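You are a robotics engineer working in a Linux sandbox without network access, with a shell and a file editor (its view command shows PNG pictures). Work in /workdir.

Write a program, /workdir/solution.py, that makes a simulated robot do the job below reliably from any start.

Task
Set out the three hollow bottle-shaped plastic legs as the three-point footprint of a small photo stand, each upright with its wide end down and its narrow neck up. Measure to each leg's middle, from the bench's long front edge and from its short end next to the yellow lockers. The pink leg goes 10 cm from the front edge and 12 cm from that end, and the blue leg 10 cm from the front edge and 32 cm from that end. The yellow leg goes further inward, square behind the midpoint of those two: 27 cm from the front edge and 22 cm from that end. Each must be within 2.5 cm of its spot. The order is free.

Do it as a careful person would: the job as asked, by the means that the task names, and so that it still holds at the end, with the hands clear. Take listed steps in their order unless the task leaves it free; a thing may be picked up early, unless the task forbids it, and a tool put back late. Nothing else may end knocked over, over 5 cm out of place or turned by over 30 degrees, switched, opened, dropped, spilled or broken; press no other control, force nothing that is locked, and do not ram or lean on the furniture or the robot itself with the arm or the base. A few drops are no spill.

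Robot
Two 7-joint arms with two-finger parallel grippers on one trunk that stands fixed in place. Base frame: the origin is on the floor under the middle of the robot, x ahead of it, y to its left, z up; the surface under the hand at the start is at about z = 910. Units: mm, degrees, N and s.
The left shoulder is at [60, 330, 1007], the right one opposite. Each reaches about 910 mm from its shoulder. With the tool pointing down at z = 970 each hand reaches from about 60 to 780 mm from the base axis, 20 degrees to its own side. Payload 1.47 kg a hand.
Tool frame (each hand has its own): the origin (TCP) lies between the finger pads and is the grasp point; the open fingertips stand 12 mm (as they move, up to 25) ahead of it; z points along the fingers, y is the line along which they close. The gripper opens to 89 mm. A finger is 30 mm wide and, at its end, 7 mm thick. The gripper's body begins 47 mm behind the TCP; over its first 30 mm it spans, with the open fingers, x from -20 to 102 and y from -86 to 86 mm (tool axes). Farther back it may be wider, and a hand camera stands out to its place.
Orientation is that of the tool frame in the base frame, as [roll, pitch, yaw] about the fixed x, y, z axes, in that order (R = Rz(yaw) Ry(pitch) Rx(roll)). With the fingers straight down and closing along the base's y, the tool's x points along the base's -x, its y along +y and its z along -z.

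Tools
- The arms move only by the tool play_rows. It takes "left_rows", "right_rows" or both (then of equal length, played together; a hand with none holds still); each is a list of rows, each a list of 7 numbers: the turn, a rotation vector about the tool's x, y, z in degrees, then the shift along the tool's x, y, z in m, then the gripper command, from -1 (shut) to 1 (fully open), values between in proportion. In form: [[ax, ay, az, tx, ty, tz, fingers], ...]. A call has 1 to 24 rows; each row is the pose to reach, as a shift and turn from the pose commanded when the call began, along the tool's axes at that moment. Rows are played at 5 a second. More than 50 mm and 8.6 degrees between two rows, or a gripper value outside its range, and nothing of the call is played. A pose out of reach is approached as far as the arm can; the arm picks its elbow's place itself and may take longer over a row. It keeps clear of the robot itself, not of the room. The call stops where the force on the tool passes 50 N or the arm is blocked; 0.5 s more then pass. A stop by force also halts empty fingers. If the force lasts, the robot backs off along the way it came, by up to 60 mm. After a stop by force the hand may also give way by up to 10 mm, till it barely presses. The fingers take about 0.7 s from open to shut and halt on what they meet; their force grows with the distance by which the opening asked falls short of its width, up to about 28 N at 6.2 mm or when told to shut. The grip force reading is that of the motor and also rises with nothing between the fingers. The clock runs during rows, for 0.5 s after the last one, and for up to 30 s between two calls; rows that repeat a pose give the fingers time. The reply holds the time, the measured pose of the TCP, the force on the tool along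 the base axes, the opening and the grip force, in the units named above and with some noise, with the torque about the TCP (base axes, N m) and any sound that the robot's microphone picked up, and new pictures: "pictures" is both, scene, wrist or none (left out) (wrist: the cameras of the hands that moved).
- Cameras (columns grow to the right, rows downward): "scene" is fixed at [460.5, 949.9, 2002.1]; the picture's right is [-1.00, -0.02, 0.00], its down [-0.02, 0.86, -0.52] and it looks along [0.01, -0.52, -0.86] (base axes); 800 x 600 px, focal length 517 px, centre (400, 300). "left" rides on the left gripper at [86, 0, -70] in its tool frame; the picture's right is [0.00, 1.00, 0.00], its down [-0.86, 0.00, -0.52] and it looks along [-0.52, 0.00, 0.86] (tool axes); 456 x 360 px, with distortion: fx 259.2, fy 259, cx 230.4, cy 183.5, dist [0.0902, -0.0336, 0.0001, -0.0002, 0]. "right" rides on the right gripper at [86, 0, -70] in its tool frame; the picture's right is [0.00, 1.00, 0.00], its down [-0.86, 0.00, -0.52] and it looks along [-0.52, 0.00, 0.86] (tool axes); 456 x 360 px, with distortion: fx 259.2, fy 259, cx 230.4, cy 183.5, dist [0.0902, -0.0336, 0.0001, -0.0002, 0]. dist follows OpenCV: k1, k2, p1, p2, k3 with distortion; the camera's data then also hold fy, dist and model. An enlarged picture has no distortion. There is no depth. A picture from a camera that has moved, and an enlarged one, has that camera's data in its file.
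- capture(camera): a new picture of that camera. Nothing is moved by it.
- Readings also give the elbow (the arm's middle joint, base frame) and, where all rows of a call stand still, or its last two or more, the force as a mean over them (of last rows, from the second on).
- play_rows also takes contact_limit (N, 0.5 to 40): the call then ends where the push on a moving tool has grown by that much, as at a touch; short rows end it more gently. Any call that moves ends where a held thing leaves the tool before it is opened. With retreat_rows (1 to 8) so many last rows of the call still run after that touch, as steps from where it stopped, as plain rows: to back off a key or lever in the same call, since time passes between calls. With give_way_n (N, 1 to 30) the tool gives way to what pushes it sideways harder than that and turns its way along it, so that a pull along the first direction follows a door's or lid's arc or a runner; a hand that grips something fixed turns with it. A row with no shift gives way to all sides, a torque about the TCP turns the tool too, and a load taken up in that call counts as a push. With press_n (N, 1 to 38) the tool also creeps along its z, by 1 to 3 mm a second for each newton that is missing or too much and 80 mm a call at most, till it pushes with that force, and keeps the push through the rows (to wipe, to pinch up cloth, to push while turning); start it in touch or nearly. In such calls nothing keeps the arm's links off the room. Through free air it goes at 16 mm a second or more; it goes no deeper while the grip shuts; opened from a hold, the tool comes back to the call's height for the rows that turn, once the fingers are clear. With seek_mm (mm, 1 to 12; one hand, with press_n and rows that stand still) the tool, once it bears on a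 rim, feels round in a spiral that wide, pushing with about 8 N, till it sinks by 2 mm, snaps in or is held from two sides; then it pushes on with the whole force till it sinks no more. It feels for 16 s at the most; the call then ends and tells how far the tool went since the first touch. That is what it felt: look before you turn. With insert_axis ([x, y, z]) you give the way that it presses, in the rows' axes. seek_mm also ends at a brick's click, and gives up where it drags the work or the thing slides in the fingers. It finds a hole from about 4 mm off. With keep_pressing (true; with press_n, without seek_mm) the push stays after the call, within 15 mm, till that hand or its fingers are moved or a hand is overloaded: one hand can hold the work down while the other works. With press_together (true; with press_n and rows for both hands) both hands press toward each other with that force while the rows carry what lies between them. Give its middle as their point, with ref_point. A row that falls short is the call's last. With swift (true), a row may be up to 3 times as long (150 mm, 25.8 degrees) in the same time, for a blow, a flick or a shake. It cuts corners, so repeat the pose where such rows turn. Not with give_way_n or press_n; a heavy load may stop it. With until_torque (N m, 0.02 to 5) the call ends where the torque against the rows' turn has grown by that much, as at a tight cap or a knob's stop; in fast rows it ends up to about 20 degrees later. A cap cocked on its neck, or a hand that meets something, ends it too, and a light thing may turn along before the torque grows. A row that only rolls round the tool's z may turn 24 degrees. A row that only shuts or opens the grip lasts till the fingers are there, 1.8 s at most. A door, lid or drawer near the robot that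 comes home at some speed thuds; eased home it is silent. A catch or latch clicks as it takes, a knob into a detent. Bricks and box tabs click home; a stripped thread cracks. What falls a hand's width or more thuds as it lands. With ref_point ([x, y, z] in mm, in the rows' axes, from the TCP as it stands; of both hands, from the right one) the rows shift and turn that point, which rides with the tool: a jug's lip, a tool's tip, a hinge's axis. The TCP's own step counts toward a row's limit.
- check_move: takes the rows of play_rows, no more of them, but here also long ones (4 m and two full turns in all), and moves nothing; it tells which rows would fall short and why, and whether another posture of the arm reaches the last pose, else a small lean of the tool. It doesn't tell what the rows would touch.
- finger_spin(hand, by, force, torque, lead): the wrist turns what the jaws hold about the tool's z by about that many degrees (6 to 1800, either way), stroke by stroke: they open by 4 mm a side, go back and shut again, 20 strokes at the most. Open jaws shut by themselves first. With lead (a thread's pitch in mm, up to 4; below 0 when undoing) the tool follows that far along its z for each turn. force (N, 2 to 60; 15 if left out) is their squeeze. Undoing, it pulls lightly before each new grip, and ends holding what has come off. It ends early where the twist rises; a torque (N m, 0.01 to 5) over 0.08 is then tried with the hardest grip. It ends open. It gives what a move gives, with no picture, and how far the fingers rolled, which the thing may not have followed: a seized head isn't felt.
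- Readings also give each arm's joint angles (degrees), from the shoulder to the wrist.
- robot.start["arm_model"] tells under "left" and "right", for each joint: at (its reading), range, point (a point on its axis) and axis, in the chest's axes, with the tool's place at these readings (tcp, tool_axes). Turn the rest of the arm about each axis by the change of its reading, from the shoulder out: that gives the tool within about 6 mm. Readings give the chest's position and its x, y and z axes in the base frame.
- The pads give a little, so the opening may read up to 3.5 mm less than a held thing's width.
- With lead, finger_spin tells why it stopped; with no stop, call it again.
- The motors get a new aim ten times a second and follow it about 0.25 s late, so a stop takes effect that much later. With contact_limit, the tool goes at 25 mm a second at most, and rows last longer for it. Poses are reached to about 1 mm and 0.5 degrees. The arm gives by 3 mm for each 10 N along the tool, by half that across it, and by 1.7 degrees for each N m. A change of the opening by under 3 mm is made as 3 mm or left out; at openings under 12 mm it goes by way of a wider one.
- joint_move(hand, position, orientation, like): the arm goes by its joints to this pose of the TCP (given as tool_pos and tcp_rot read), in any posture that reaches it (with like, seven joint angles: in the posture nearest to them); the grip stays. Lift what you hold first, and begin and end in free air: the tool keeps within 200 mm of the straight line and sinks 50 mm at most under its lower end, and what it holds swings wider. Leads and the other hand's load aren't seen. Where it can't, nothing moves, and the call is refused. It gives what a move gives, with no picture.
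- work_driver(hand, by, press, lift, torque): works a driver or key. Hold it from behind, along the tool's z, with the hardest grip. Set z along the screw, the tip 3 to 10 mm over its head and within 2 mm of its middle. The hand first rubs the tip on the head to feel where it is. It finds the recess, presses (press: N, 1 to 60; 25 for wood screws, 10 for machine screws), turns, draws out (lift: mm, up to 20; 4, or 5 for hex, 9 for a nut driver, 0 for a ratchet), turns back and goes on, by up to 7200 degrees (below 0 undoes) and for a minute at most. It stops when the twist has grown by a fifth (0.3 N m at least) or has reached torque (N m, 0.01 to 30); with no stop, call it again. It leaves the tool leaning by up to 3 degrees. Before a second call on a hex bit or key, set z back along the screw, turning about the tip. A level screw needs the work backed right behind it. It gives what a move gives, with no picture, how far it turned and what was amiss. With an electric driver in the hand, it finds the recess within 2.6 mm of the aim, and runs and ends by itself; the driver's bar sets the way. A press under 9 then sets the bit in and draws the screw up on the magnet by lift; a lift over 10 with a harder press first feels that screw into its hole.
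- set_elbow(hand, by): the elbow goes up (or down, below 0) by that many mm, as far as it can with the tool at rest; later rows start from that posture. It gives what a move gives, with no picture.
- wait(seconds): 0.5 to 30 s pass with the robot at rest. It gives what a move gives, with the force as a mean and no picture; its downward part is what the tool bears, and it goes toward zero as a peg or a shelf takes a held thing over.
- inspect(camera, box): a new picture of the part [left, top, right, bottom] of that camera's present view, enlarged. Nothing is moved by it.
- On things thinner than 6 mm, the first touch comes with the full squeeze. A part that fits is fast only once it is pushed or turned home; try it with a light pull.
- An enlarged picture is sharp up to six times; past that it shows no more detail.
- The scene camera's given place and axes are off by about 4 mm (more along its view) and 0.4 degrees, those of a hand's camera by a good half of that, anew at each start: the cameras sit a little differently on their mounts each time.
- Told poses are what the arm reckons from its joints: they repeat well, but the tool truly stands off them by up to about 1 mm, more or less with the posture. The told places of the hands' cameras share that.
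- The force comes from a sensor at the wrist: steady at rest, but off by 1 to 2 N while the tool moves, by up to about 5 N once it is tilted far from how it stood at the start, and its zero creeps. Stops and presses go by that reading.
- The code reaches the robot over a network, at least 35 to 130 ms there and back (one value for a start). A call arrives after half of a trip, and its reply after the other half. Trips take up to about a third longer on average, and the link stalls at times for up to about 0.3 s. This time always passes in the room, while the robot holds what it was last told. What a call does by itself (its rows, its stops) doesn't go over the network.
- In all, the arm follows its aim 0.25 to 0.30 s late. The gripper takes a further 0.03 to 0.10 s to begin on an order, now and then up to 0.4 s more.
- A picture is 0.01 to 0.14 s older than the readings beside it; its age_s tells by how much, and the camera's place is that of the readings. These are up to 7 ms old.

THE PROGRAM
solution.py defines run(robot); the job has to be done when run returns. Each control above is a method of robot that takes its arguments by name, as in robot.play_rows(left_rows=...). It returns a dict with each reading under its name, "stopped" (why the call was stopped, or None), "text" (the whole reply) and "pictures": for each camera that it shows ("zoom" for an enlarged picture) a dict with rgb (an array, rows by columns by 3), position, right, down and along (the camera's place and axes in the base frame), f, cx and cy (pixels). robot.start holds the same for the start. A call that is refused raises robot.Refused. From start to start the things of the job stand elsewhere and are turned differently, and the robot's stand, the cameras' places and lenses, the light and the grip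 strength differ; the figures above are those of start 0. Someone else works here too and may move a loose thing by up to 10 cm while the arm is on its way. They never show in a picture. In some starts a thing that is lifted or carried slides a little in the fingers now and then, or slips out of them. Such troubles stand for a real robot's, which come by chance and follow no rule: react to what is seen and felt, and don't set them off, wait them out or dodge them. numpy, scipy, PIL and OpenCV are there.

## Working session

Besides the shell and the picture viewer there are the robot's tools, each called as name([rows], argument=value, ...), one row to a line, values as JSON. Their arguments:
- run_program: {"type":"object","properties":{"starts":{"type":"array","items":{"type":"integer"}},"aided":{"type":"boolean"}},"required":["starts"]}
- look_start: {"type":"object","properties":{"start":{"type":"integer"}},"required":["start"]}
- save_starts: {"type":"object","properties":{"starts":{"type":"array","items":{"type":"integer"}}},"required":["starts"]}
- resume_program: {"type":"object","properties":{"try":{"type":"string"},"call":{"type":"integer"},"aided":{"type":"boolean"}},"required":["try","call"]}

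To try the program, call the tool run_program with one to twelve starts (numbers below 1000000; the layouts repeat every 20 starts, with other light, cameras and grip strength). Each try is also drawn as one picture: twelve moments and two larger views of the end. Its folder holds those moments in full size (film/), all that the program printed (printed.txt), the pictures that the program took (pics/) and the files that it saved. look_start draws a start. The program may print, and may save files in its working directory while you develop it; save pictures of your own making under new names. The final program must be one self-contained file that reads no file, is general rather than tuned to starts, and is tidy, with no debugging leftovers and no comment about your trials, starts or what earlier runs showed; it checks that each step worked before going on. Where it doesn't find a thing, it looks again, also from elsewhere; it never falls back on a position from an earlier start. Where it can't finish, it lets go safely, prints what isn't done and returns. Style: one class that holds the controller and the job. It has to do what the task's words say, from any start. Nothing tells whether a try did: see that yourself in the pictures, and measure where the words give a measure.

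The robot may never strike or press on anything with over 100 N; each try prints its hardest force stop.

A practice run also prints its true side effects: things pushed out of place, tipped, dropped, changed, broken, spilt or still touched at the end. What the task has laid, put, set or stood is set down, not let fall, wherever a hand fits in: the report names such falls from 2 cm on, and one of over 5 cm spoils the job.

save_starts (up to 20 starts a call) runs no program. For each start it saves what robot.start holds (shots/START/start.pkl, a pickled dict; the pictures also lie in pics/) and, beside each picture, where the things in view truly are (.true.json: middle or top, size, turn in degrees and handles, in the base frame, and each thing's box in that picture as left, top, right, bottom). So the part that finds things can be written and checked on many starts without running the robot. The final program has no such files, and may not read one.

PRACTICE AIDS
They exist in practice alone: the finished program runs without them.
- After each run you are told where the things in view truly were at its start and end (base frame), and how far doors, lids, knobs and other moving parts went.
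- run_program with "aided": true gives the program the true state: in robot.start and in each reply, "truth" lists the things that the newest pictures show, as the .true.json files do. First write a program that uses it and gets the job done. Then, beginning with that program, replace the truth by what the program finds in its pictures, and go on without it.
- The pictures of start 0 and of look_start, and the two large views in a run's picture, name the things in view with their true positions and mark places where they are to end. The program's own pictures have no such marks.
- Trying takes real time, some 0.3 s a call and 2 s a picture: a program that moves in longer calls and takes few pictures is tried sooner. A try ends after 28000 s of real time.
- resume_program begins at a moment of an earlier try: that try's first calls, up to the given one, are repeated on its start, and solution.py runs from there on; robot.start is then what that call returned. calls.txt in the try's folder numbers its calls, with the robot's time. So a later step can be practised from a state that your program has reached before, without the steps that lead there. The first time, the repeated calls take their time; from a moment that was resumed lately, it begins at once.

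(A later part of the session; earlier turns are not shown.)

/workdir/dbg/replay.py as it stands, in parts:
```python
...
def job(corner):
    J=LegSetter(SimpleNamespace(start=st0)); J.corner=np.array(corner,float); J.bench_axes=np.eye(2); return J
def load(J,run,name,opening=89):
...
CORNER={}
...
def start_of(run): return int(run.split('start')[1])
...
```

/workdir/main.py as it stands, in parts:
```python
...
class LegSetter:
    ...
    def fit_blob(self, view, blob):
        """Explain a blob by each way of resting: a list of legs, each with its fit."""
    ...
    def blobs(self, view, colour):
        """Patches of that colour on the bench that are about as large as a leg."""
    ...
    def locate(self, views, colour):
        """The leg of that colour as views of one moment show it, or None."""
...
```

run_program(starts=[50,51,52,53,54,55,56,57,58,59])

```text
start 50: the program ran to its end; ended at 139 s after 112 calls; force stops 0; side effects: none; picture: runs/013_start50/film.png
truly, at the start (base frame, mm): pink pipe reducer middle [618.0, 38.0, 935.0], turned -67.0 degrees; packing bench top top [580.0, 300.0, 910.0], turned 90.0 degrees; blue pipe reducer middle [576.0, 324.0, 935.0], turned 34.0 degrees; yellow pipe reducer middle [517.0, 22.0, 935.0], turned -81.0 degrees; tape dispenser middle [700.0, 230.0, 946.0], turned -110.0 degrees
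truly, at the end (base frame, mm): pink pipe reducer middle [379.0, -178.0, 935.0], turned -67.0 degrees; packing bench top top [580.0, 300.0, 910.0], turned 90.0 degrees; blue pipe reducer middle [382.0, 19.0, 935.0], turned -6.0 degrees; yellow pipe reducer middle [548.0, -78.0, 935.0], turned -82.0 degrees; marker pen middle [400.0, 550.0, 919.0], turned 90.0 degrees; kit cabinet rook drawer middle [737.0, 464.0, 1171.0], slid to 0.0 (shut 0.0, open 156.0); kit cabinet reducer drawer middle [737.0, 464.0, 1093.0], slid to 0.0 (shut 0.0, open 156.0); dispatch box middle [710.0, 600.0, 1276.0], turned 90.0 degrees; kit cabinet axle bearing drawer middle [737.0, 464.0, 1015.0], slid to 0.0 (shut 0.0, open 156.0); kit cabinet pawn drawer middle [737.0, 600.0, 1171.0], slid to 0.0 (shut 0.0, open 156.0); second left locker bank door middle [458.0, -801.0, 1141.0], turned to 0.0 degrees (shut 0.0, open 105.0); kit cabinet box drawer middle [737.0, 600.0, 1093.0], slid to 0.0 (shut 0.0, open 156.0); kit cabinet cap drawer middle [737.0, 464.0, 937.0], slid to 0.0 (shut 0.0, open 156.0); kit cabinet house drawer middle [737.0, 600.0, 1015.0], slid to 0.0 (shut 0.0, open 156.0); tape dispenser middle [700.0, 230.0, 946.0], turned -110.0 degrees
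truly, parts that move: kit cabinet rook drawer slides from 0 (shut) to 156 (open) mm: 0 at the start, 0 to 0 on the way, 0 at the end; kit cabinet reducer drawer slides from 0 (shut) to 156 (open) mm: 0 at the start, 0 to 0 on the way, 0 at the end; kit cabinet axle bearing drawer slides from 0 (shut) to 156 (open) mm: 0 at the start, 0 to 0 on the way, 0 at the end; kit cabinet pawn drawer slides from 0 (shut) to 156 (open) mm: 0 at the start, 0 to 0 on the way, 0 at the end; kit cabinet box drawer slides from 0 (shut) to 156 (open) mm: 0 at the start, 0 to 0 on the way, 0 at the end; kit cabinet cap drawer slides from 0 (shut) to 156 (open) mm: 0 at the start, 0 to 0 on the way, 0 at the end; kit cabinet house drawer slides from 0 (shut) to 156 (open) mm: 0 at the start, 0 to 0 on the way, 0 at the end; second left locker bank door turns from 0 (shut) to 105 (open) degrees: 0 at the start, 0 to 0 on the way, 0 at the end
Setback: the yellow leg slipped in the fingers.
Setback: the blue leg slipped in the fingers.
Done: the pink leg stands 100 mm from the front edge and 121 mm from the end.
Done: the blue leg stands 104 mm from the front edge and 317 mm from the end.
Done: the yellow leg stands 269 mm from the front edge and 220 mm from the end.

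start 51: the program ran to its end; ended at 96 s after 79 calls; force stops 0; side effects: none; picture: runs/013_start51/film.png
truly, at the start (base frame, mm): pink pipe reducer middle [608.0, -55.0, 935.0], turned 170.0 degrees; blue pipe reducer middle [438.0, 254.0, 935.0], turned -149.0 degrees; yellow pipe reducer middle [586.0, -318.0, 935.0], turned 174.0 degrees
truly, at the end (base frame, mm): pink pipe reducer middle [433.0, -227.0, 935.0], turned 155.0 degrees; packing bench top top [630.0, 250.0, 910.0], turned 90.0 degrees; blue pipe reducer middle [433.0, -26.0, 935.0], turned -179.0 degrees; yellow pipe reducer middle [601.0, -129.0, 935.0], turned -170.0 degrees; marker pen middle [450.0, 500.0, 919.0], turned 90.0 degrees; green model house middle [725.0, 526.0, 1022.0], turned 97.0 degrees; dispatch box middle [760.0, 550.0, 1276.0], turned 90.0 degrees; kit cabinet reducer drawer middle [787.0, 414.0, 1093.0], slid to 0.0 (shut 0.0, open 156.0); packing list middle [500.0, 700.0, 910.0], its own corners [[611.0, 636.0, 910.0], [598.0, 783.0, 910.0], [389.0, 765.0, 911.0], [402.0, 617.0, 911.0]], 100% lying open; kit cabinet box drawer middle [787.0, 550.0, 1093.0], slid to 0.0 (shut 0.0, open 156.0); kit cabinet axle bearing drawer middle [787.0, 414.0, 1015.0], slid to 0.0 (shut 0.0, open 156.0)
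truly, parts that move: kit cabinet axle bearing drawer slides from 0 (shut) to 156 (open) mm: 0 at the start, 0 to 0 on the way, 0 at the end; kit cabinet reducer drawer slides from 0 (shut) to 156 (open) mm: 0 at the start, 0 to 0 on the way, 0 at the end; kit cabinet box drawer slides from 0 (shut) to 156 (open) mm: 0 at the start, 0 to 0 on the way, 0 at the end; kit cabinet cap drawer slides from 0 (shut) to 156 (open) mm: 0 at the start, 0 to 0 on the way, 0 at the end
Done: the pink leg stands 102 mm from the front edge and 120 mm from the end.
Done: the blue leg stands 102 mm from the front edge and 320 mm from the end.
Done: the yellow leg stands 268 mm from the front edge and 218 mm from the end.

start 52: the program ran to its end; ended at 106 s after 82 calls; force stops 0; side effects: none; picture: runs/013_start52/film.png
truly, at the start (base frame, mm): pink pipe reducer middle [795.0, 30.0, 935.0], turned -146.0 degrees; packing bench top top [680.0, 300.0, 910.0], turned 90.0 degrees; blue pipe reducer middle [690.0, 288.0, 935.0], turned -122.0 degrees; yellow pipe reducer middle [640.0, -15.0, 935.0], turned 143.0 degrees
truly, at the end (base frame, mm): pink pipe reducer middle [481.0, -177.0, 935.0], turned -161.0 degrees; packing bench top top [680.0, 300.0, 910.0], turned 90.0 degrees; blue pipe reducer middle [478.0, 22.0, 935.0], turned -151.0 degrees; yellow pipe reducer middle [649.0, -77.0, 935.0], turned 143.0 degrees; marker pen middle [500.0, 550.0, 919.0], turned 90.0 degrees
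truly, parts that move: kit cabinet axle bearing drawer slides from 0 (shut) to 156 (open) mm: 0 at the start, 0 to 0 on the way, 0 at the end; kit cabinet reducer drawer slides from 0 (shut) to 156 (open) mm: 0 at the start, 0 to 0 on the way, 0 at the end; kit cabinet cap drawer slides from 0 (shut) to 156 (open) mm: 0 at the start, 0 to 0 on the way, 0 at the end; kit cabinet rook drawer slides from 0 (shut) to 156 (open) mm: 0 at the start, 0 to 0 on the way, 0 at the end; kit cabinet house drawer slides from 0 (shut) to 156 (open) mm: 0 at the start, 0 to 0 on the way, 0 at the end; kit cabinet box drawer slides from 0 (shut) to 156 (open) mm: 0 at the start, 0 to 0 on the way, 0 at the end; kit cabinet tyre drawer slides from 0 (shut) to 156 (open) mm: 0 at the start, 0 to 0 on the way, 0 at the end; kit cabinet pawn drawer slides from 0 (shut) to 156 (open) mm: 0 at the start, 0 to 0 on the way, 0 at the end
Done: the pink leg stands 101 mm from the front edge and 122 mm from the end.
Done: the blue leg stands 97 mm from the front edge and 321 mm from the end.
Done: the yellow leg stands 269 mm from the front edge and 222 mm from the end.

start 53: the program ran to its end; ended at 166 s after 129 calls; force stops 0; side effects: none; picture: runs/013_start53/film.png
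truly, at the start (base frame, mm): pink pipe reducer middle [638.0, -139.0, 935.0], turned -173.0 degrees; packing bench top top [680.0, 300.0, 910.0], turned 90.0 degrees; blue pipe reducer middle [630.0, 150.0, 935.0], turned -41.0 degrees; yellow pipe reducer middle [561.0, 11.0, 935.0], turned 95.0 degrees
truly, at the end (base frame, mm): pink pipe reducer middle [479.0, -180.0, 935.0], turned -173.0 degrees; packing bench top top [680.0, 300.0, 910.0], turned 90.0 degrees; blue pipe reducer middle [480.0, 19.0, 935.0], turned -52.0 degrees; yellow pipe reducer middle [648.0, -81.0, 935.0], turned 94.0 degrees; marker pen middle [500.0, 550.0, 919.0], turned 90.0 degrees
truly, parts that move: kit cabinet axle bearing drawer slides from 0 (shut) to 156 (open) mm: 0 at the start, 0 to 0 on the way, 0 at the end; kit cabinet reducer drawer slides from 0 (shut) to 156 (open) mm: 0 at the start, 0 to 0 on the way, 0 at the end; kit cabinet cap drawer slides from 0 (shut) to 156 (open) mm: 0 at the start, 0 to 0 on the way, 0 at the end; kit cabinet rook drawer slides from 0 (shut) to 156 (open) mm: 0 at the start, 0 to 0 on the way, 0 at the end
Setback: the yellow leg slipped in the fingers.
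Setback: the yellow leg slipped in the fingers.
Setback: the yellow leg slipped in the fingers.
Done: the pink leg stands 100 mm from the front edge and 121 mm from the end.
Done: the blue leg stands 100 mm from the front edge and 321 mm from the end.
Done: the yellow leg stands 270 mm from the front edge and 221 mm from the end.

start 54: the program ran to its end; ended at 462 s after 340 calls; force stops 0; side effects: none; picture: runs/013_start54/film.png
truly, at the start (base frame, mm): pink pipe reducer middle [703.0, 6.0, 935.0], turned 115.0 degrees; packing bench top top [680.0, 300.0, 910.0], turned 90.0 degrees; blue pipe reducer middle [528.0, 149.0, 935.0], turned -5.0 degrees; yellow pipe reducer middle [606.0, 113.0, 935.0], turned 162.0 degrees
truly, at the end (base frame, mm): pink pipe reducer middle [703.0, 6.0, 935.0], turned 115.0 degrees; packing bench top top [680.0, 300.0, 910.0], turned 90.0 degrees; blue pipe reducer middle [482.0, 23.0, 935.0], turned -20.0 degrees; yellow pipe reducer middle [606.0, 113.0, 935.0], turned 162.0 degrees; marker pen middle [500.0, 550.0, 919.0], turned 90.0 degrees; second left locker bank door middle [558.0, -801.0, 1141.0], turned to 0.0 degrees (shut 0.0, open 105.0)
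truly, parts that move: second left locker bank door turns from 0 (shut) to 105 (open) degrees: 0 at the start, 0 to 0 on the way, 0 at the end; kit cabinet axle bearing drawer slides from 0 (shut) to 156 (open) mm: 0 at the start, 0 to 0 on the way, 0 at the end; kit cabinet reducer drawer slides from 0 (shut) to 156 (open) mm: 0 at the start, 0 to 0 on the way, 0 at the end; kit cabinet cap drawer slides from 0 (shut) to 156 (open) mm: 0 at the start, 0 to 0 on the way, 0 at the end; kit cabinet rook drawer slides from 0 (shut) to 156 (open) mm: 0 at the start, 0 to 0 on the way, 0 at the end
Setback: the yellow leg is no longer where it was.
Setback: the yellow leg is no longer where it was.
Setback: the yellow leg is no longer where it was.
Setback: the blue leg is no longer where it was.
Setback: the blue leg is no longer where it was.
Setback: the blue leg is no longer where it was.
Setback: the yellow leg is no longer where it was.
Setback: the blue leg is no longer where it was.
Setback: the yellow leg is no longer where it was.
Setback: the blue leg is no longer where it was.
Setback: the blue leg is no longer where it was.
Setback: the blue leg is no longer where it was.
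Setback: the yellow leg is no longer where it was.
Setback: the yellow leg is no longer where it was.
Setback: the yellow leg is no longer where it was.
Setback: the blue leg is no longer where it was.
Setback: the blue leg is no longer where it was.
Setback: the blue leg is no longer where it was.
Setback: the yellow leg is no longer where it was.
Setback: the yellow leg is no longer where it was.
Setback: the yellow leg is no longer where it was.
Setback: the blue leg is no longer where it was.
Setback: the blue leg is no longer where it was.
Not done: the pink leg stands 324 mm from the front edge and 307 mm from the end.
Done: the blue leg stands 101 mm from the front edge and 323 mm from the end.
Not done: the yellow leg stands 227 mm from the front edge and 414 mm from the end.

start 55: the program ran to its end; ended at 97 s after 82 calls; force stops 0; side effects: none; picture: runs/013_start55/film.png
truly, at the start (base frame, mm): pink pipe reducer middle [550.0, 122.0, 935.0], turned 138.0 degrees; packing bench top top [630.0, 300.0, 910.0], turned 90.0 degrees; blue pipe reducer middle [440.0, 381.0, 935.0], turned -95.0 degrees; yellow pipe reducer middle [715.0, -75.0, 935.0], turned -60.0 degrees
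truly, at the end (base frame, mm): pink pipe reducer middle [428.0, -180.0, 935.0], turned 122.0 degrees; packing bench top top [630.0, 300.0, 910.0], turned 90.0 degrees; blue pipe reducer middle [430.0, 19.0, 935.0], turned -153.0 degrees; yellow pipe reducer middle [600.0, -81.0, 935.0], turned -60.0 degrees; marker pen middle [450.0, 550.0, 919.0], turned 90.0 degrees; kit cabinet rook drawer middle [787.0, 464.0, 1171.0], slid to 0.0 (shut 0.0, open 156.0); kit cabinet reducer drawer middle [787.0, 464.0, 1093.0], slid to 0.0 (shut 0.0, open 156.0); second left locker bank door middle [508.0, -801.0, 1141.0], turned to 0.0 degrees (shut 0.0, open 105.0); dispatch box middle [760.0, 600.0, 1276.0], turned 90.0 degrees; kit cabinet axle bearing drawer middle [787.0, 464.0, 1015.0], slid to 0.0 (shut 0.0, open 156.0)
truly, parts that move: kit cabinet rook drawer slides from 0 (shut) to 156 (open) mm: 0 at the start, 0 to 0 on the way, 0 at the end; kit cabinet reducer drawer slides from 0 (shut) to 156 (open) mm: 0 at the start, 0 to 0 on the way, 0 at the end; kit cabinet axle bearing drawer slides from 0 (shut) to 156 (open) mm: 0 at the start, 0 to 0 on the way, 0 at the end; second left locker bank door turns from 0 (shut) to 105 (open) degrees: 0 at the start, 0 to 0 on the way, 0 at the end; kit cabinet cap drawer slides from 0 (shut) to 156 (open) mm: 0 at the start, 0 to 0 on the way, 0 at the end; kit cabinet house drawer slides from 0 (shut) to 156 (open) mm: 0 at the start, 0 to 0 on the way, 0 at the end; kit cabinet box drawer slides from 0 (shut) to 156 (open) mm: 0 at the start, 0 to 0 on the way, 0 at the end; kit cabinet tyre drawer slides from 0 (shut) to 156 (open) mm: 0 at the start, 0 to 0 on the way, 0 at the end
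Done: the pink leg stands 99 mm from the front edge and 120 mm from the end.
Done: the blue leg stands 100 mm from the front edge and 320 mm from the end.
Done: the yellow leg stands 271 mm from the front edge and 219 mm from the end.

start 56: the program ran to its end; ended at 100 s after 86 calls; force stops 0; side effects: none; picture: runs/013_start56/film.png
truly, at the start (base frame, mm): pink pipe reducer middle [792.0, -115.0, 935.0], turned -63.0 degrees; packing bench top top [630.0, 250.0, 910.0], turned 90.0 degrees; blue pipe reducer middle [619.0, 275.0, 935.0], turned -25.0 degrees; yellow pipe reducer middle [505.0, 57.0, 935.0], turned -33.0 degrees; marker pen middle [450.0, 500.0, 919.0], turned 90.0 degrees
truly, at the end (base frame, mm): pink pipe reducer middle [432.0, -233.0, 935.0], turned -64.0 degrees; packing bench top top [630.0, 250.0, 910.0], turned 90.0 degrees; blue pipe reducer middle [427.0, -33.0, 935.0], turned -70.0 degrees; yellow pipe reducer middle [600.0, -132.0, 935.0], turned -49.0 degrees; marker pen middle [450.0, 500.0, 919.0], turned 90.0 degrees; kit cabinet rook drawer middle [787.0, 414.0, 1171.0], slid to 0.0 (shut 0.0, open 156.0); green model house middle [725.0, 526.0, 1022.0], turned 97.0 degrees; dispatch box middle [760.0, 550.0, 1276.0], turned 90.0 degrees; kit cabinet reducer drawer middle [787.0, 414.0, 1093.0], slid to 0.0 (shut 0.0, open 156.0); kit cabinet pawn drawer middle [787.0, 550.0, 1171.0], slid to 0.0 (shut 0.0, open 156.0); packing list middle [500.0, 700.0, 910.0], its own corners [[611.0, 636.0, 910.0], [598.0, 783.0, 910.0], [389.0, 765.0, 911.0], [402.0, 617.0, 911.0]], 100% lying open; kit cabinet box drawer middle [787.0, 550.0, 1093.0], slid to 0.0 (shut 0.0, open 156.0);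 kit cabinet axle bearing drawer middle [787.0, 414.0, 1015.0], slid to 0.0 (shut 0.0, open 156.0)
truly, parts that move: kit cabinet rook drawer slides from 0 (shut) to 156 (open) mm: 0 at the start, 0 to 0 on the way, 0 at the end; kit cabinet reducer drawer slides from 0 (shut) to 156 (open) mm: 0 at the start, 0 to 0 on the way, 0 at the end; kit cabinet pawn drawer slides from 0 (shut) to 156 (open) mm: 0 at the start, 0 to 0 on the way, 0 at the end; kit cabinet box drawer slides from 0 (shut) to 156 (open) mm: 0 at the start, 0 to 0 on the way, 0 at the end; kit cabinet axle bearing drawer slides from 0 (shut) to 156 (open) mm: 0 at the start, 0 to 0 on the way, 0 at the end; kit cabinet cap drawer slides from 0 (shut) to 156 (open) mm: 0 at the start, 0 to 0 on the way, 0 at the end; kit cabinet house drawer slides from 0 (shut) to 156 (open) mm: 0 at the start, 0 to 0 on the way, 0 at the end; kit cabinet tyre drawer slides from 0 (shut) to 156 (open) mm: 0 at the start, 0 to 0 on the way, 0 at the end
Done: the pink leg stands 102 mm from the front edge and 117 mm from the end.
Done: the blue leg stands 96 mm from the front edge and 319 mm from the end.
Done: the yellow leg stands 271 mm from the front edge and 219 mm from the end.

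start 57: the program ran to its end; ended at 141 s after 113 calls; force stops 0; side effects: none; picture: runs/013_start57/film.png
truly, at the start (base frame, mm): pink pipe reducer middle [721.0, 83.0, 935.0], turned 149.0 degrees; packing bench top top [630.0, 300.0, 910.0], turned 90.0 degrees; blue pipe reducer middle [472.0, 423.0, 935.0], turned -36.0 degrees; yellow pipe reducer middle [624.0, -204.0, 935.0], turned 150.0 degrees
truly, at the end (base frame, mm): pink pipe reducer middle [431.0, -175.0, 935.0], turned 151.0 degrees; packing bench top top [630.0, 300.0, 910.0], turned 90.0 degrees; blue pipe reducer middle [431.0, 25.0, 935.0], turned -127.0 degrees; yellow pipe reducer middle [602.0, -75.0, 935.0], turned 164.0 degrees; marker pen middle [450.0, 550.0, 919.0], turned 90.0 degrees; kit cabinet rook drawer middle [787.0, 464.0, 1171.0], slid to 0.0 (shut 0.0, open 156.0); kit cabinet reducer drawer middle [787.0, 464.0, 1093.0], slid to 0.0 (shut 0.0, open 156.0); second left locker bank door middle [508.0, -801.0, 1141.0], turned to 0.0 degrees (shut 0.0, open 105.0); dispatch box middle [760.0, 600.0, 1276.0], turned 90.0 degrees; kit cabinet axle bearing drawer middle [787.0, 464.0, 1015.0], slid to 0.0 (shut 0.0, open 156.0); kit cabinet pawn drawer middle [787.0, 600.0, 1171.0], slid to 0.0 (shut 0.0, open 156.0)
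truly, parts that move: kit cabinet rook drawer slides from 0 (shut) to 156 (open) mm: 0 at the start, 0 to 0 on the way, 0 at the end; kit cabinet reducer drawer slides from 0 (shut) to 156 (open) mm: 0 at the start, 0 to 0 on the way, 0 at the end; kit cabinet axle bearing drawer slides from 0 (shut) to 156 (open) mm: 0 at the start, 0 to 0 on the way, 0 at the end; kit cabinet pawn drawer slides from 0 (shut) to 156 (open) mm: 0 at the start, 0 to 0 on the way, 0 at the end; second left locker bank door turns from 0 (shut) to 105 (open) degrees: 0 at the start, 0 to 0 on the way, 0 at the end; kit cabinet cap drawer slides from 0 (shut) to 156 (open) mm: 0 at the start, 0 to 0 on the way, 0 at the end; kit cabinet house drawer slides from 0 (shut) to 156 (open) mm: 0 at the start, 0 to 0 on the way, 0 at the end; kit cabinet box drawer slides from 0 (shut) to 156 (open) mm: 0 at the start, 0 to 0 on the way, 0 at the end
Setback: the yellow leg is no longer where it was.
Setback: the pink leg slipped in the fingers.
Done: the pink leg stands 101 mm from the front edge and 122 mm from the end.
Done: the blue leg stands 101 mm from the front edge and 322 mm from the end.
Done: the yellow leg stands 272 mm from the front edge and 220 mm from the end.

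start 58: the program ran to its end; ended at 97 s after 79 calls; force stops 0; side effects: none; picture: runs/013_start58/film.png
truly, at the start (base frame, mm): pink pipe reducer middle [746.0, -101.0, 935.0], turned -54.0 degrees; packing bench top top [680.0, 300.0, 910.0], turned 90.0 degrees; blue pipe reducer middle [635.0, 166.0, 935.0], turned -108.0 degrees; yellow pipe reducer middle [535.0, 118.0, 935.0], turned -146.0 degrees
truly, at the end (base frame, mm): pink pipe reducer middle [479.0, -175.0, 935.0], turned -54.0 degrees; packing bench top top [680.0, 300.0, 910.0], turned 90.0 degrees; blue pipe reducer middle [481.0, 23.0, 935.0], turned -123.0 degrees; yellow pipe reducer middle [649.0, -75.0, 935.0], turned -162.0 degrees; marker pen middle [500.0, 550.0, 919.0], turned 90.0 degrees
truly, parts that move: second left locker bank door turns from 0 (shut) to 105 (open) degrees: 0 at the start, 0 to 0 on the way, 0 at the end; kit cabinet axle bearing drawer slides from 0 (shut) to 156 (open) mm: 0 at the start, 0 to 0 on the way, 0 at the end; kit cabinet reducer drawer slides from 0 (shut) to 156 (open) mm: 0 at the start, 0 to 0 on the way, 0 at the end; kit cabinet cap drawer slides from 0 (shut) to 156 (open) mm: 0 at the start, 0 to 0 on the way, 0 at the end; kit cabinet rook drawer slides from 0 (shut) to 156 (open) mm: 0 at the start, 0 to 0 on the way, 0 at the end
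Done: the pink leg stands 100 mm from the front edge and 124 mm from the end.
Done: the blue leg stands 101 mm from the front edge and 321 mm from the end.
Done: the yellow leg stands 269 mm from the front edge and 223 mm from the end.

start 59: the program ran to its end; ended at 164 s after 133 calls; force stops 0; side effects: none; picture: runs/013_start59/film.png
truly, at the start (base frame, mm): pink pipe reducer middle [434.0, 275.0, 935.0], turned -73.0 degrees; packing bench top top [630.0, 350.0, 910.0], turned 90.0 degrees; blue pipe reducer middle [481.0, 455.0, 935.0], turned -104.0 degrees; yellow pipe reducer middle [420.0, -221.0, 935.0], turned -49.0 degrees
truly, at the end (base frame, mm): pink pipe reducer middle [431.0, -128.0, 935.0], turned -104.0 degrees; packing bench top top [630.0, 350.0, 910.0], turned 90.0 degrees; blue pipe reducer middle [428.0, 70.0, 935.0], turned 143.0 degrees; yellow pipe reducer middle [602.0, -29.0, 935.0], turned -33.0 degrees; marker pen middle [450.0, 600.0, 919.0], turned 90.0 degrees; second left locker bank door middle [508.0, -751.0, 1141.0], turned to 0.0 degrees (shut 0.0, open 105.0); kit cabinet rook drawer middle [787.0, 514.0, 1171.0], slid to 0.0 (shut 0.0, open 156.0); kit cabinet reducer drawer middle [787.0, 514.0, 1093.0], slid to 0.0 (shut 0.0, open 156.0)
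truly, parts that move: kit cabinet rook drawer slides from 0 (shut) to 156 (open) mm: 0 at the start, 0 to 0 on the way, 0 at the end; kit cabinet reducer drawer slides from 0 (shut) to 156 (open) mm: 0 at the start, 0 to 0 on the way, 0 at the end; second left locker bank door turns from 0 (shut) to 105 (open) degrees: 0 at the start, 0 to 0 on the way, 0 at the end; kit cabinet axle bearing drawer slides from 0 (shut) to 156 (open) mm: 0 at the start, 0 to 0 on the way, 0 at the end; kit cabinet cap drawer slides from 0 (shut) to 156 (open) mm: 0 at the start, 0 to 0 on the way, 0 at the end; kit cabinet house drawer slides from 0 (shut) to 156 (open) mm: 0 at the start, 0 to 0 on the way, 0 at the end; kit cabinet box drawer slides from 0 (shut) to 156 (open) mm: 0 at the start, 0 to 0 on the way, 0 at the end; kit cabinet tyre drawer slides from 0 (shut) to 156 (open) mm: 0 at the start, 0 to 0 on the way, 0 at the end
Setback: the blue leg is no longer where it was.
Setback: the blue leg slipped in the fingers.
Setback: the blue leg slipped in the fingers.
Done: the pink leg stands 100 mm from the front edge and 121 mm from the end.
Done: the blue leg stands 97 mm from the front edge and 317 mm from the end.
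Done: the yellow leg stands 270 mm from the front edge and 219 mm from the end.
```

```bash
cd /workdir && ls runs/013_start54 | head; ls runs/013_start54/pics | wc -l; ls runs/013_start54/pics | head -50 | tr '\n' ' '; sed -n 1,40p runs/013_start54/calls.txt | cut -c1-150; cat runs/013_start54/pics/$(ls runs/013_start54/pics | grep json | sed -n 5p); cat dbg/replay.py dbg/why.py
```

```text
calls.txt
film
film.png
pics
printed.txt
solution.py
312
000_left.json 000_left.png 000_right.json 000_right.png 000_scene.json 000_scene.png 005_right.json 005_right.png 007_right.json 007_right.png 010_left.json 010_left.png 011_right.json 011_right.png 012_scene.json 012_scene.png 015_left.json 015_left.png 020_left.json 020_left.png 021_scene.json 021_scene.png 027_left.json 027_left.png 028_scene.json 028_scene.png 033_left.json 033_left.png 035_left.json 035_left.png 036_right.json 036_right.png 037_scene.json 037_scene.png 041_right.json 041_right.png 044_right.json 044_right.png 049_right.json 049_right.png 050_scene.json 050_scene.png 055_left.json 055_left.png 056_right.json 056_right.png 057_scene.json 057_scene.png 061_right.json 061_right.png 1 2.6 s joint_move
2 5.1 s joint_move
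3 6.8 s play_rows
4 6.9 s capture
5 8.4 s play_rows
6 8.5 s capture
7 10.9 s play_rows
8 11.1 s capture
9 11.2 s capture
10 11.4 s capture
11 12.6 s check_move
12 14.8 s play_rows
13 15.0 s capture
14 15.4 s check_move
15 16.8 s play_rows
16 20.2 s play_rows
17 20.4 s capture
18 20.5 s capture
19 22.7 s play_rows
20 23.5 s play_rows
21 25.1 s play_rows
22 26.6 s play_rows
23 26.7 s capture
24 26.9 s capture
25 29.5 s play_rows
26 31.0 s play_rows
27 32.0 s play_rows
28 32.1 s capture
29 35.9 s play_rows
30 36.0 s capture
31 36.2 s capture
32 36.3 s capture
33 37.6 s check_move
34 41.5 s play_rows
35 41.6 s capture
36 42.1 s check_move
37 45.3 s play_rows
38 45.4 s capture
39 45.9 s check_move
40 47.3 s play_rows
{"position": [549.8, -68.1, 1262.9], "right": [0.175, -0.9846, 0.0033], "down": [-0.9844, -0.1749, 0.0199], "along": [-0.019, -0.0067, -0.9998], "f": 259.2, "cx": 230.4, "cy": 183.5, "fy": 259.0, "dist": [0.0902, -0.0336, 0.0001, -0.0002, 0], "model": "radial", "age_s": 0.026}import json,numpy as np,cv2,pickle,sys,glob
sys.path.insert(0,'/workdir')
from types import SimpleNamespace
from scipy.spatial.transform import Rotation
from main import LegSetter
np.set_printoptions(suppress=True,precision=2,linewidth=170)
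st0=pickle.load(open('/workdir/shots/0/start.pkl','rb'))
def job(corner):
    J=LegSetter(SimpleNamespace(start=st0)); J.corner=np.array(corner,float); J.bench_axes=np.eye(2); return J
def load(J,run,name,opening=89):
    f=glob.glob(f'/workdir/runs/{run}/pics/{name}*.png')[0]
    p={k:(np.array(v) if isinstance(v,list) else v) for k,v in json.load(open(f[:-4]+'.json')).items()}
    p['rgb']=cv2.imread(f)[...,::-1].copy(); cam=f[:-4].split('_')[-1]
    if cam!='scene':
        C=np.array([[0,1,0],[-.8572,0,-.515],[-.515,0,.8572]]).T
        R=np.column_stack([p['right'],p['down'],p['along']])@C.T
        J.state[cam+'_tool_pos']=p['position']-R@[86,0,-70]; J.state[cam+'_tcp_rot']=Rotation.from_matrix(R).as_euler('xyz',degrees=True); J.state[cam+'_opening']=opening
    return J.analyse(cam,p)
def runlog(run):
    return pickle.load(open(f'/workdir/runs/{run}/log.pkl','rb'))
import re,os
CORNER={}
for s in range(20):
    T={t['name']:t for t in json.load(open(f'/workdir/shots/{s}/pics/000_scene.true.json'))['things']}
    CORNER[s]=np.array(T['packing bench top']['top'][:2])-(300,600)
def start_of(run): return int(run.split('start')[1])
def views(run,cams=('left','right','scene'),upto=10**9):
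    log,_=runlog(run); J=LegSetter(SimpleNamespace(start=log[0][2])); J.corner=CORNER[start_of(run)%20]; J.bench_axes=np.eye(2)
    for i,(n,kw,r) in enumerate(log[:upto]):
        if n in('play_rows','joint_move','wait'): J.state.update(r)
        if n=='capture' and kw['camera'] in cams:
            yield i,J,J.analyse(kw['camera'],r['pictures'][kw['camera']])
def allruns(lo=6):
    return sorted([os.path.basename(os.path.dirname(f)) for f in glob.glob('/workdir/runs/*/log.pkl') if int(f.split('/')[3][:3])>=lo],key=lambda r:(r[:3],start_of(r)))
import sys; sys.path.insert(0,'/workdir/dbg')
from replay import *
from scipy import ndimage
A=[];B=[]
for a in sys.argv[1:]:
    run,idx,c=a.split(':'); idx=list(map(int,idx.split(',')))
    for i,J,v in views(run,upto=max(idx)+1):
        if i not in idx: continue
        fb=LegSetter.fit_blob; rec=[]
        def spy(view,blob):
            f=fb(J,view,blob); rec.append((blob,f)); return f
        J.fit_blob=spy; J.sight(v,c)
        im=v.picture['rgb'][...,::-1].copy(); m=im.copy()
        hue,s,val=np.moveaxis(v.hsv,-1,0); t=(np.abs((hue-J.HUES[c]+180)%360-180)<18)&(s>.28)&(val>.05); m[t]=(0,255,0)
        for blob,f in rec:
            l=max(f,key=lambda l:l.fit); print(run,i,l.middle,l.elevation,'fit %.2f up %.2f shown %.2f'%(l.fit,f[0].fit,l.shown))
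            m[blob&~t]=(0,255,255)
        lab,n=ndimage.label(t)
        if n:
            big=lab==1+np.bincount(lab.ravel())[1:].argmax(); y,x=np.argwhere(big).mean(0); print('  sat',np.percentile(s[big],[10,50,90]),'val',np.percentile(val[big],[10,50,90]))
            S=max(50,int(np.ptp(np.argwhere(big),axis=0).max()*1.6))
            A.append(cv2.resize(cv2.getRectSubPix(im,(S,S),(x,y)),(220,220))); B.append(cv2.resize(cv2.getRectSubPix(m,(S,S),(x,y)),(220,220)))
cv2.imwrite('/workdir/dbg/z.png',np.vstack([np.hstack(A),np.hstack(B)]))
```

```bash
cd /workdir && cat > dbg/pics.py <<'E'
import sys; sys.path.insert(0,'/workdir/dbg')
from replay import *
run=sys.argv[1]; names=sys.argv[2].split(',')
J=job(CORNER[start_of(run)%20]); ims=[]
for n in names:
    n,_,op=n.partition('/')
    v=load(J,run,n,float(op or 89)); im=v.picture['rgb'][...,::-1].copy()
    for c in J.SPOTS:
        for blob in J.blobs(v,c):
            f=J.fit_blob(v,blob); l=max(f,key=lambda l:l.fit)
            print(n,v.camera,c,l.middle,l.elevation,'fit %.2f up %.2f shown %.2f'%(l.fit,f[0].fit,l.shown),f[0].middle)
        l=J.locate([v],c)
        if l is not None: print('    ->',c,l.middle,'err %.1f'%l.error)
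    ims.append(cv2.resize(im,(456,360)))
while len(ims)%3: ims.append(ims[0]*0)
cv2.imwrite('/workdir/dbg/z.png',np.vstack([np.hstack(ims[i:i+3]) for i in range(0,len(ims),3)]))
E
python dbg/pics.py 013_start54 036,041,044,049/64,050,037
```

```text
036 right pink [691.68   3.4  935.  ] -90.0 fit 0.47 up 0.36 shown 0.28 [698.25   8.41 935.  ]
036 right blue [483.2   26.73 935.  ] 90.0 fit 0.78 up 0.78 shown 0.71 [483.2   26.73 935.  ]
036 right blue [483.58  25.64 935.  ] 90.0 fit 0.82 up 0.82 shown 0.73 [483.58  25.64 935.  ]
036 right yellow [607.51 116.37 935.  ] 90.0 fit 0.74 up 0.74 shown 0.60 [607.51 116.37 935.  ]
036 right yellow [607.1  114.01 935.  ] 90.0 fit 0.74 up 0.74 shown 0.63 [607.1  114.01 935.  ]
041 right pink [701.17   6.86 935.  ] 90.0 fit 0.93 up 0.93 shown 1.00 [701.17   6.86 935.  ]
041 right pink [701.15   7.01 935.  ] 90.0 fit 0.91 up 0.91 shown 1.00 [701.15   7.01 935.  ]
    -> pink [701.17   6.86 935.  ] err 5.7
041 right yellow [794.95 227.33 935.  ] -90.0 fit 0.45 up 0.33 shown 0.38 [797.33 236.2  935.  ]
041 right yellow [602.88 115.6  935.  ] 90.0 fit 0.93 up 0.93 shown 1.00 [602.88 115.6  935.  ]
041 right yellow [788.49 214.64 931.73] -14.4 fit 0.61 up 0.52 shown 0.48 [791.15 220.82 935.  ]
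041 right yellow [603.61 115.38 935.  ] 90.0 fit 0.89 up 0.89 shown 1.00 [603.61 115.38 935.  ]
    -> yellow [602.88 115.6  935.  ] err 7.3
044 right pink [702.96   8.78 935.  ] 90.0 fit 0.92 up 0.92 shown 1.00 [702.96   8.78 935.  ]
044 right pink [702.75   8.63 935.  ] 90.0 fit 0.89 up 0.89 shown 1.00 [702.75   8.63 935.  ]
    -> pink [702.96   8.78 935.  ] err 5.5
044 right yellow [605.93 115.65 935.  ] 90.0 fit 0.92 up 0.92 shown 0.83 [605.93 115.65 935.  ]
044 right yellow [797.65 204.4  931.73] -14.4 fit 0.55 up 0.39 shown 0.28 [791.75 215.86 935.  ]
044 right yellow [607.07 115.66 935.  ] 90.0 fit 0.86 up 0.86 shown 0.85 [607.07 115.66 935.  ]
    -> yellow [605.93 115.65 935.  ] err 9.9
049 right pink [702.91   8.19 935.  ] 90.0 fit 0.93 up 0.93 shown 1.00 [702.91   8.19 935.  ]
049 right pink [702.78   8.49 935.  ] 90.0 fit 0.91 up 0.91 shown 1.00 [702.78   8.49 935.  ]
    -> pink [702.91   8.19 935.  ] err 4.8
049 right yellow [616.48 107.73 935.  ] -90.0 fit 0.70 up 0.68 shown 0.26 [608.73 113.3  935.  ]
049 right yellow [611.1  112.53 935.  ] 90.0 fit 0.67 up 0.67 shown 0.36 [611.1  112.53 935.  ]
050 scene pink [710.51 -19.5  935.  ] 90.0 fit 0.62 up 0.62 shown 1.00 [710.51 -19.5  935.  ]
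050 scene pink [498.99 583.29 931.73] -14.4 fit 0.31 up 0.25 shown 1.00 [497.5  577.42 935.  ]
050 scene pink [711.17 -20.84 935.  ] 90.0 fit 0.70 up 0.70 shown 1.00 [711.17 -20.84 935.  ]
050 scene pink [499.02 582.81 931.73] -14.4 fit 0.33 up 0.26 shown 1.00 [497.52 576.96 935.  ]
    -> pink [711.17 -20.84 935.  ] err 34.8
050 scene blue [483.52  -9.97 935.  ] 90.0 fit 0.87 up 0.87 shown 1.00 [483.52  -9.97 935.  ]
050 scene blue [483.01 -10.34 935.  ] 90.0 fit 0.91 up 0.91 shown 1.00 [483.01 -10.34 935.  ]
    -> blue [483.01 -10.34 935.  ] err 33.2
050 scene yellow [609.94  84.25 935.  ] 90.0 fit 0.92 up 0.92 shown 1.00 [609.94  84.25 935.  ]
050 scene yellow [609.54  83.63 935.  ] 90.0 fit 0.87 up 0.87 shown 1.00 [609.54  83.63 935.  ]
    -> yellow [609.94  84.25 935.  ] err 30.7
037 scene pink [708.72 -25.38 935.  ] 90.0 fit 0.91 up 0.91 shown 1.00 [708.72 -25.38 935.  ]
037 scene pink [499.16 583.08 931.73] -14.4 fit 0.31 up 0.25 shown 1.00 [497.67 577.23 935.  ]
037 scene pink [708.46 -24.46 935.  ] 90.0 fit 0.90 up 0.90 shown 1.00 [708.46 -24.46 935.  ]
037 scene pink [499.03 582.43 931.73] -14.4 fit 0.34 up 0.27 shown 1.00 [497.55 576.58 935.  ]
    -> pink [708.72 -25.38 935.  ] err 34.9
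037 scene blue [483.53  -9.73 935.  ] 90.0 fit 0.88 up 0.88 shown 1.00 [483.53  -9.73 935.  ]
037 scene blue [483.28 -10.51 935.  ] 90.0 fit 0.92 up 0.92 shown 1.00 [483.28 -10.51 935.  ]
    -> blue [483.28 -10.51 935.  ] err 33.2
037 scene yellow [609.9   84.84 935.  ] 90.0 fit 0.90 up 0.90 shown 1.00 [609.9   84.84 935.  ]
037 scene yellow [609.53  84.28 935.  ] 90.0 fit 0.87 up 0.87 shown 1.00 [609.53  84.28 935.  ]
    -> yellow [609.9   84.84 935.  ] err 30.7
```

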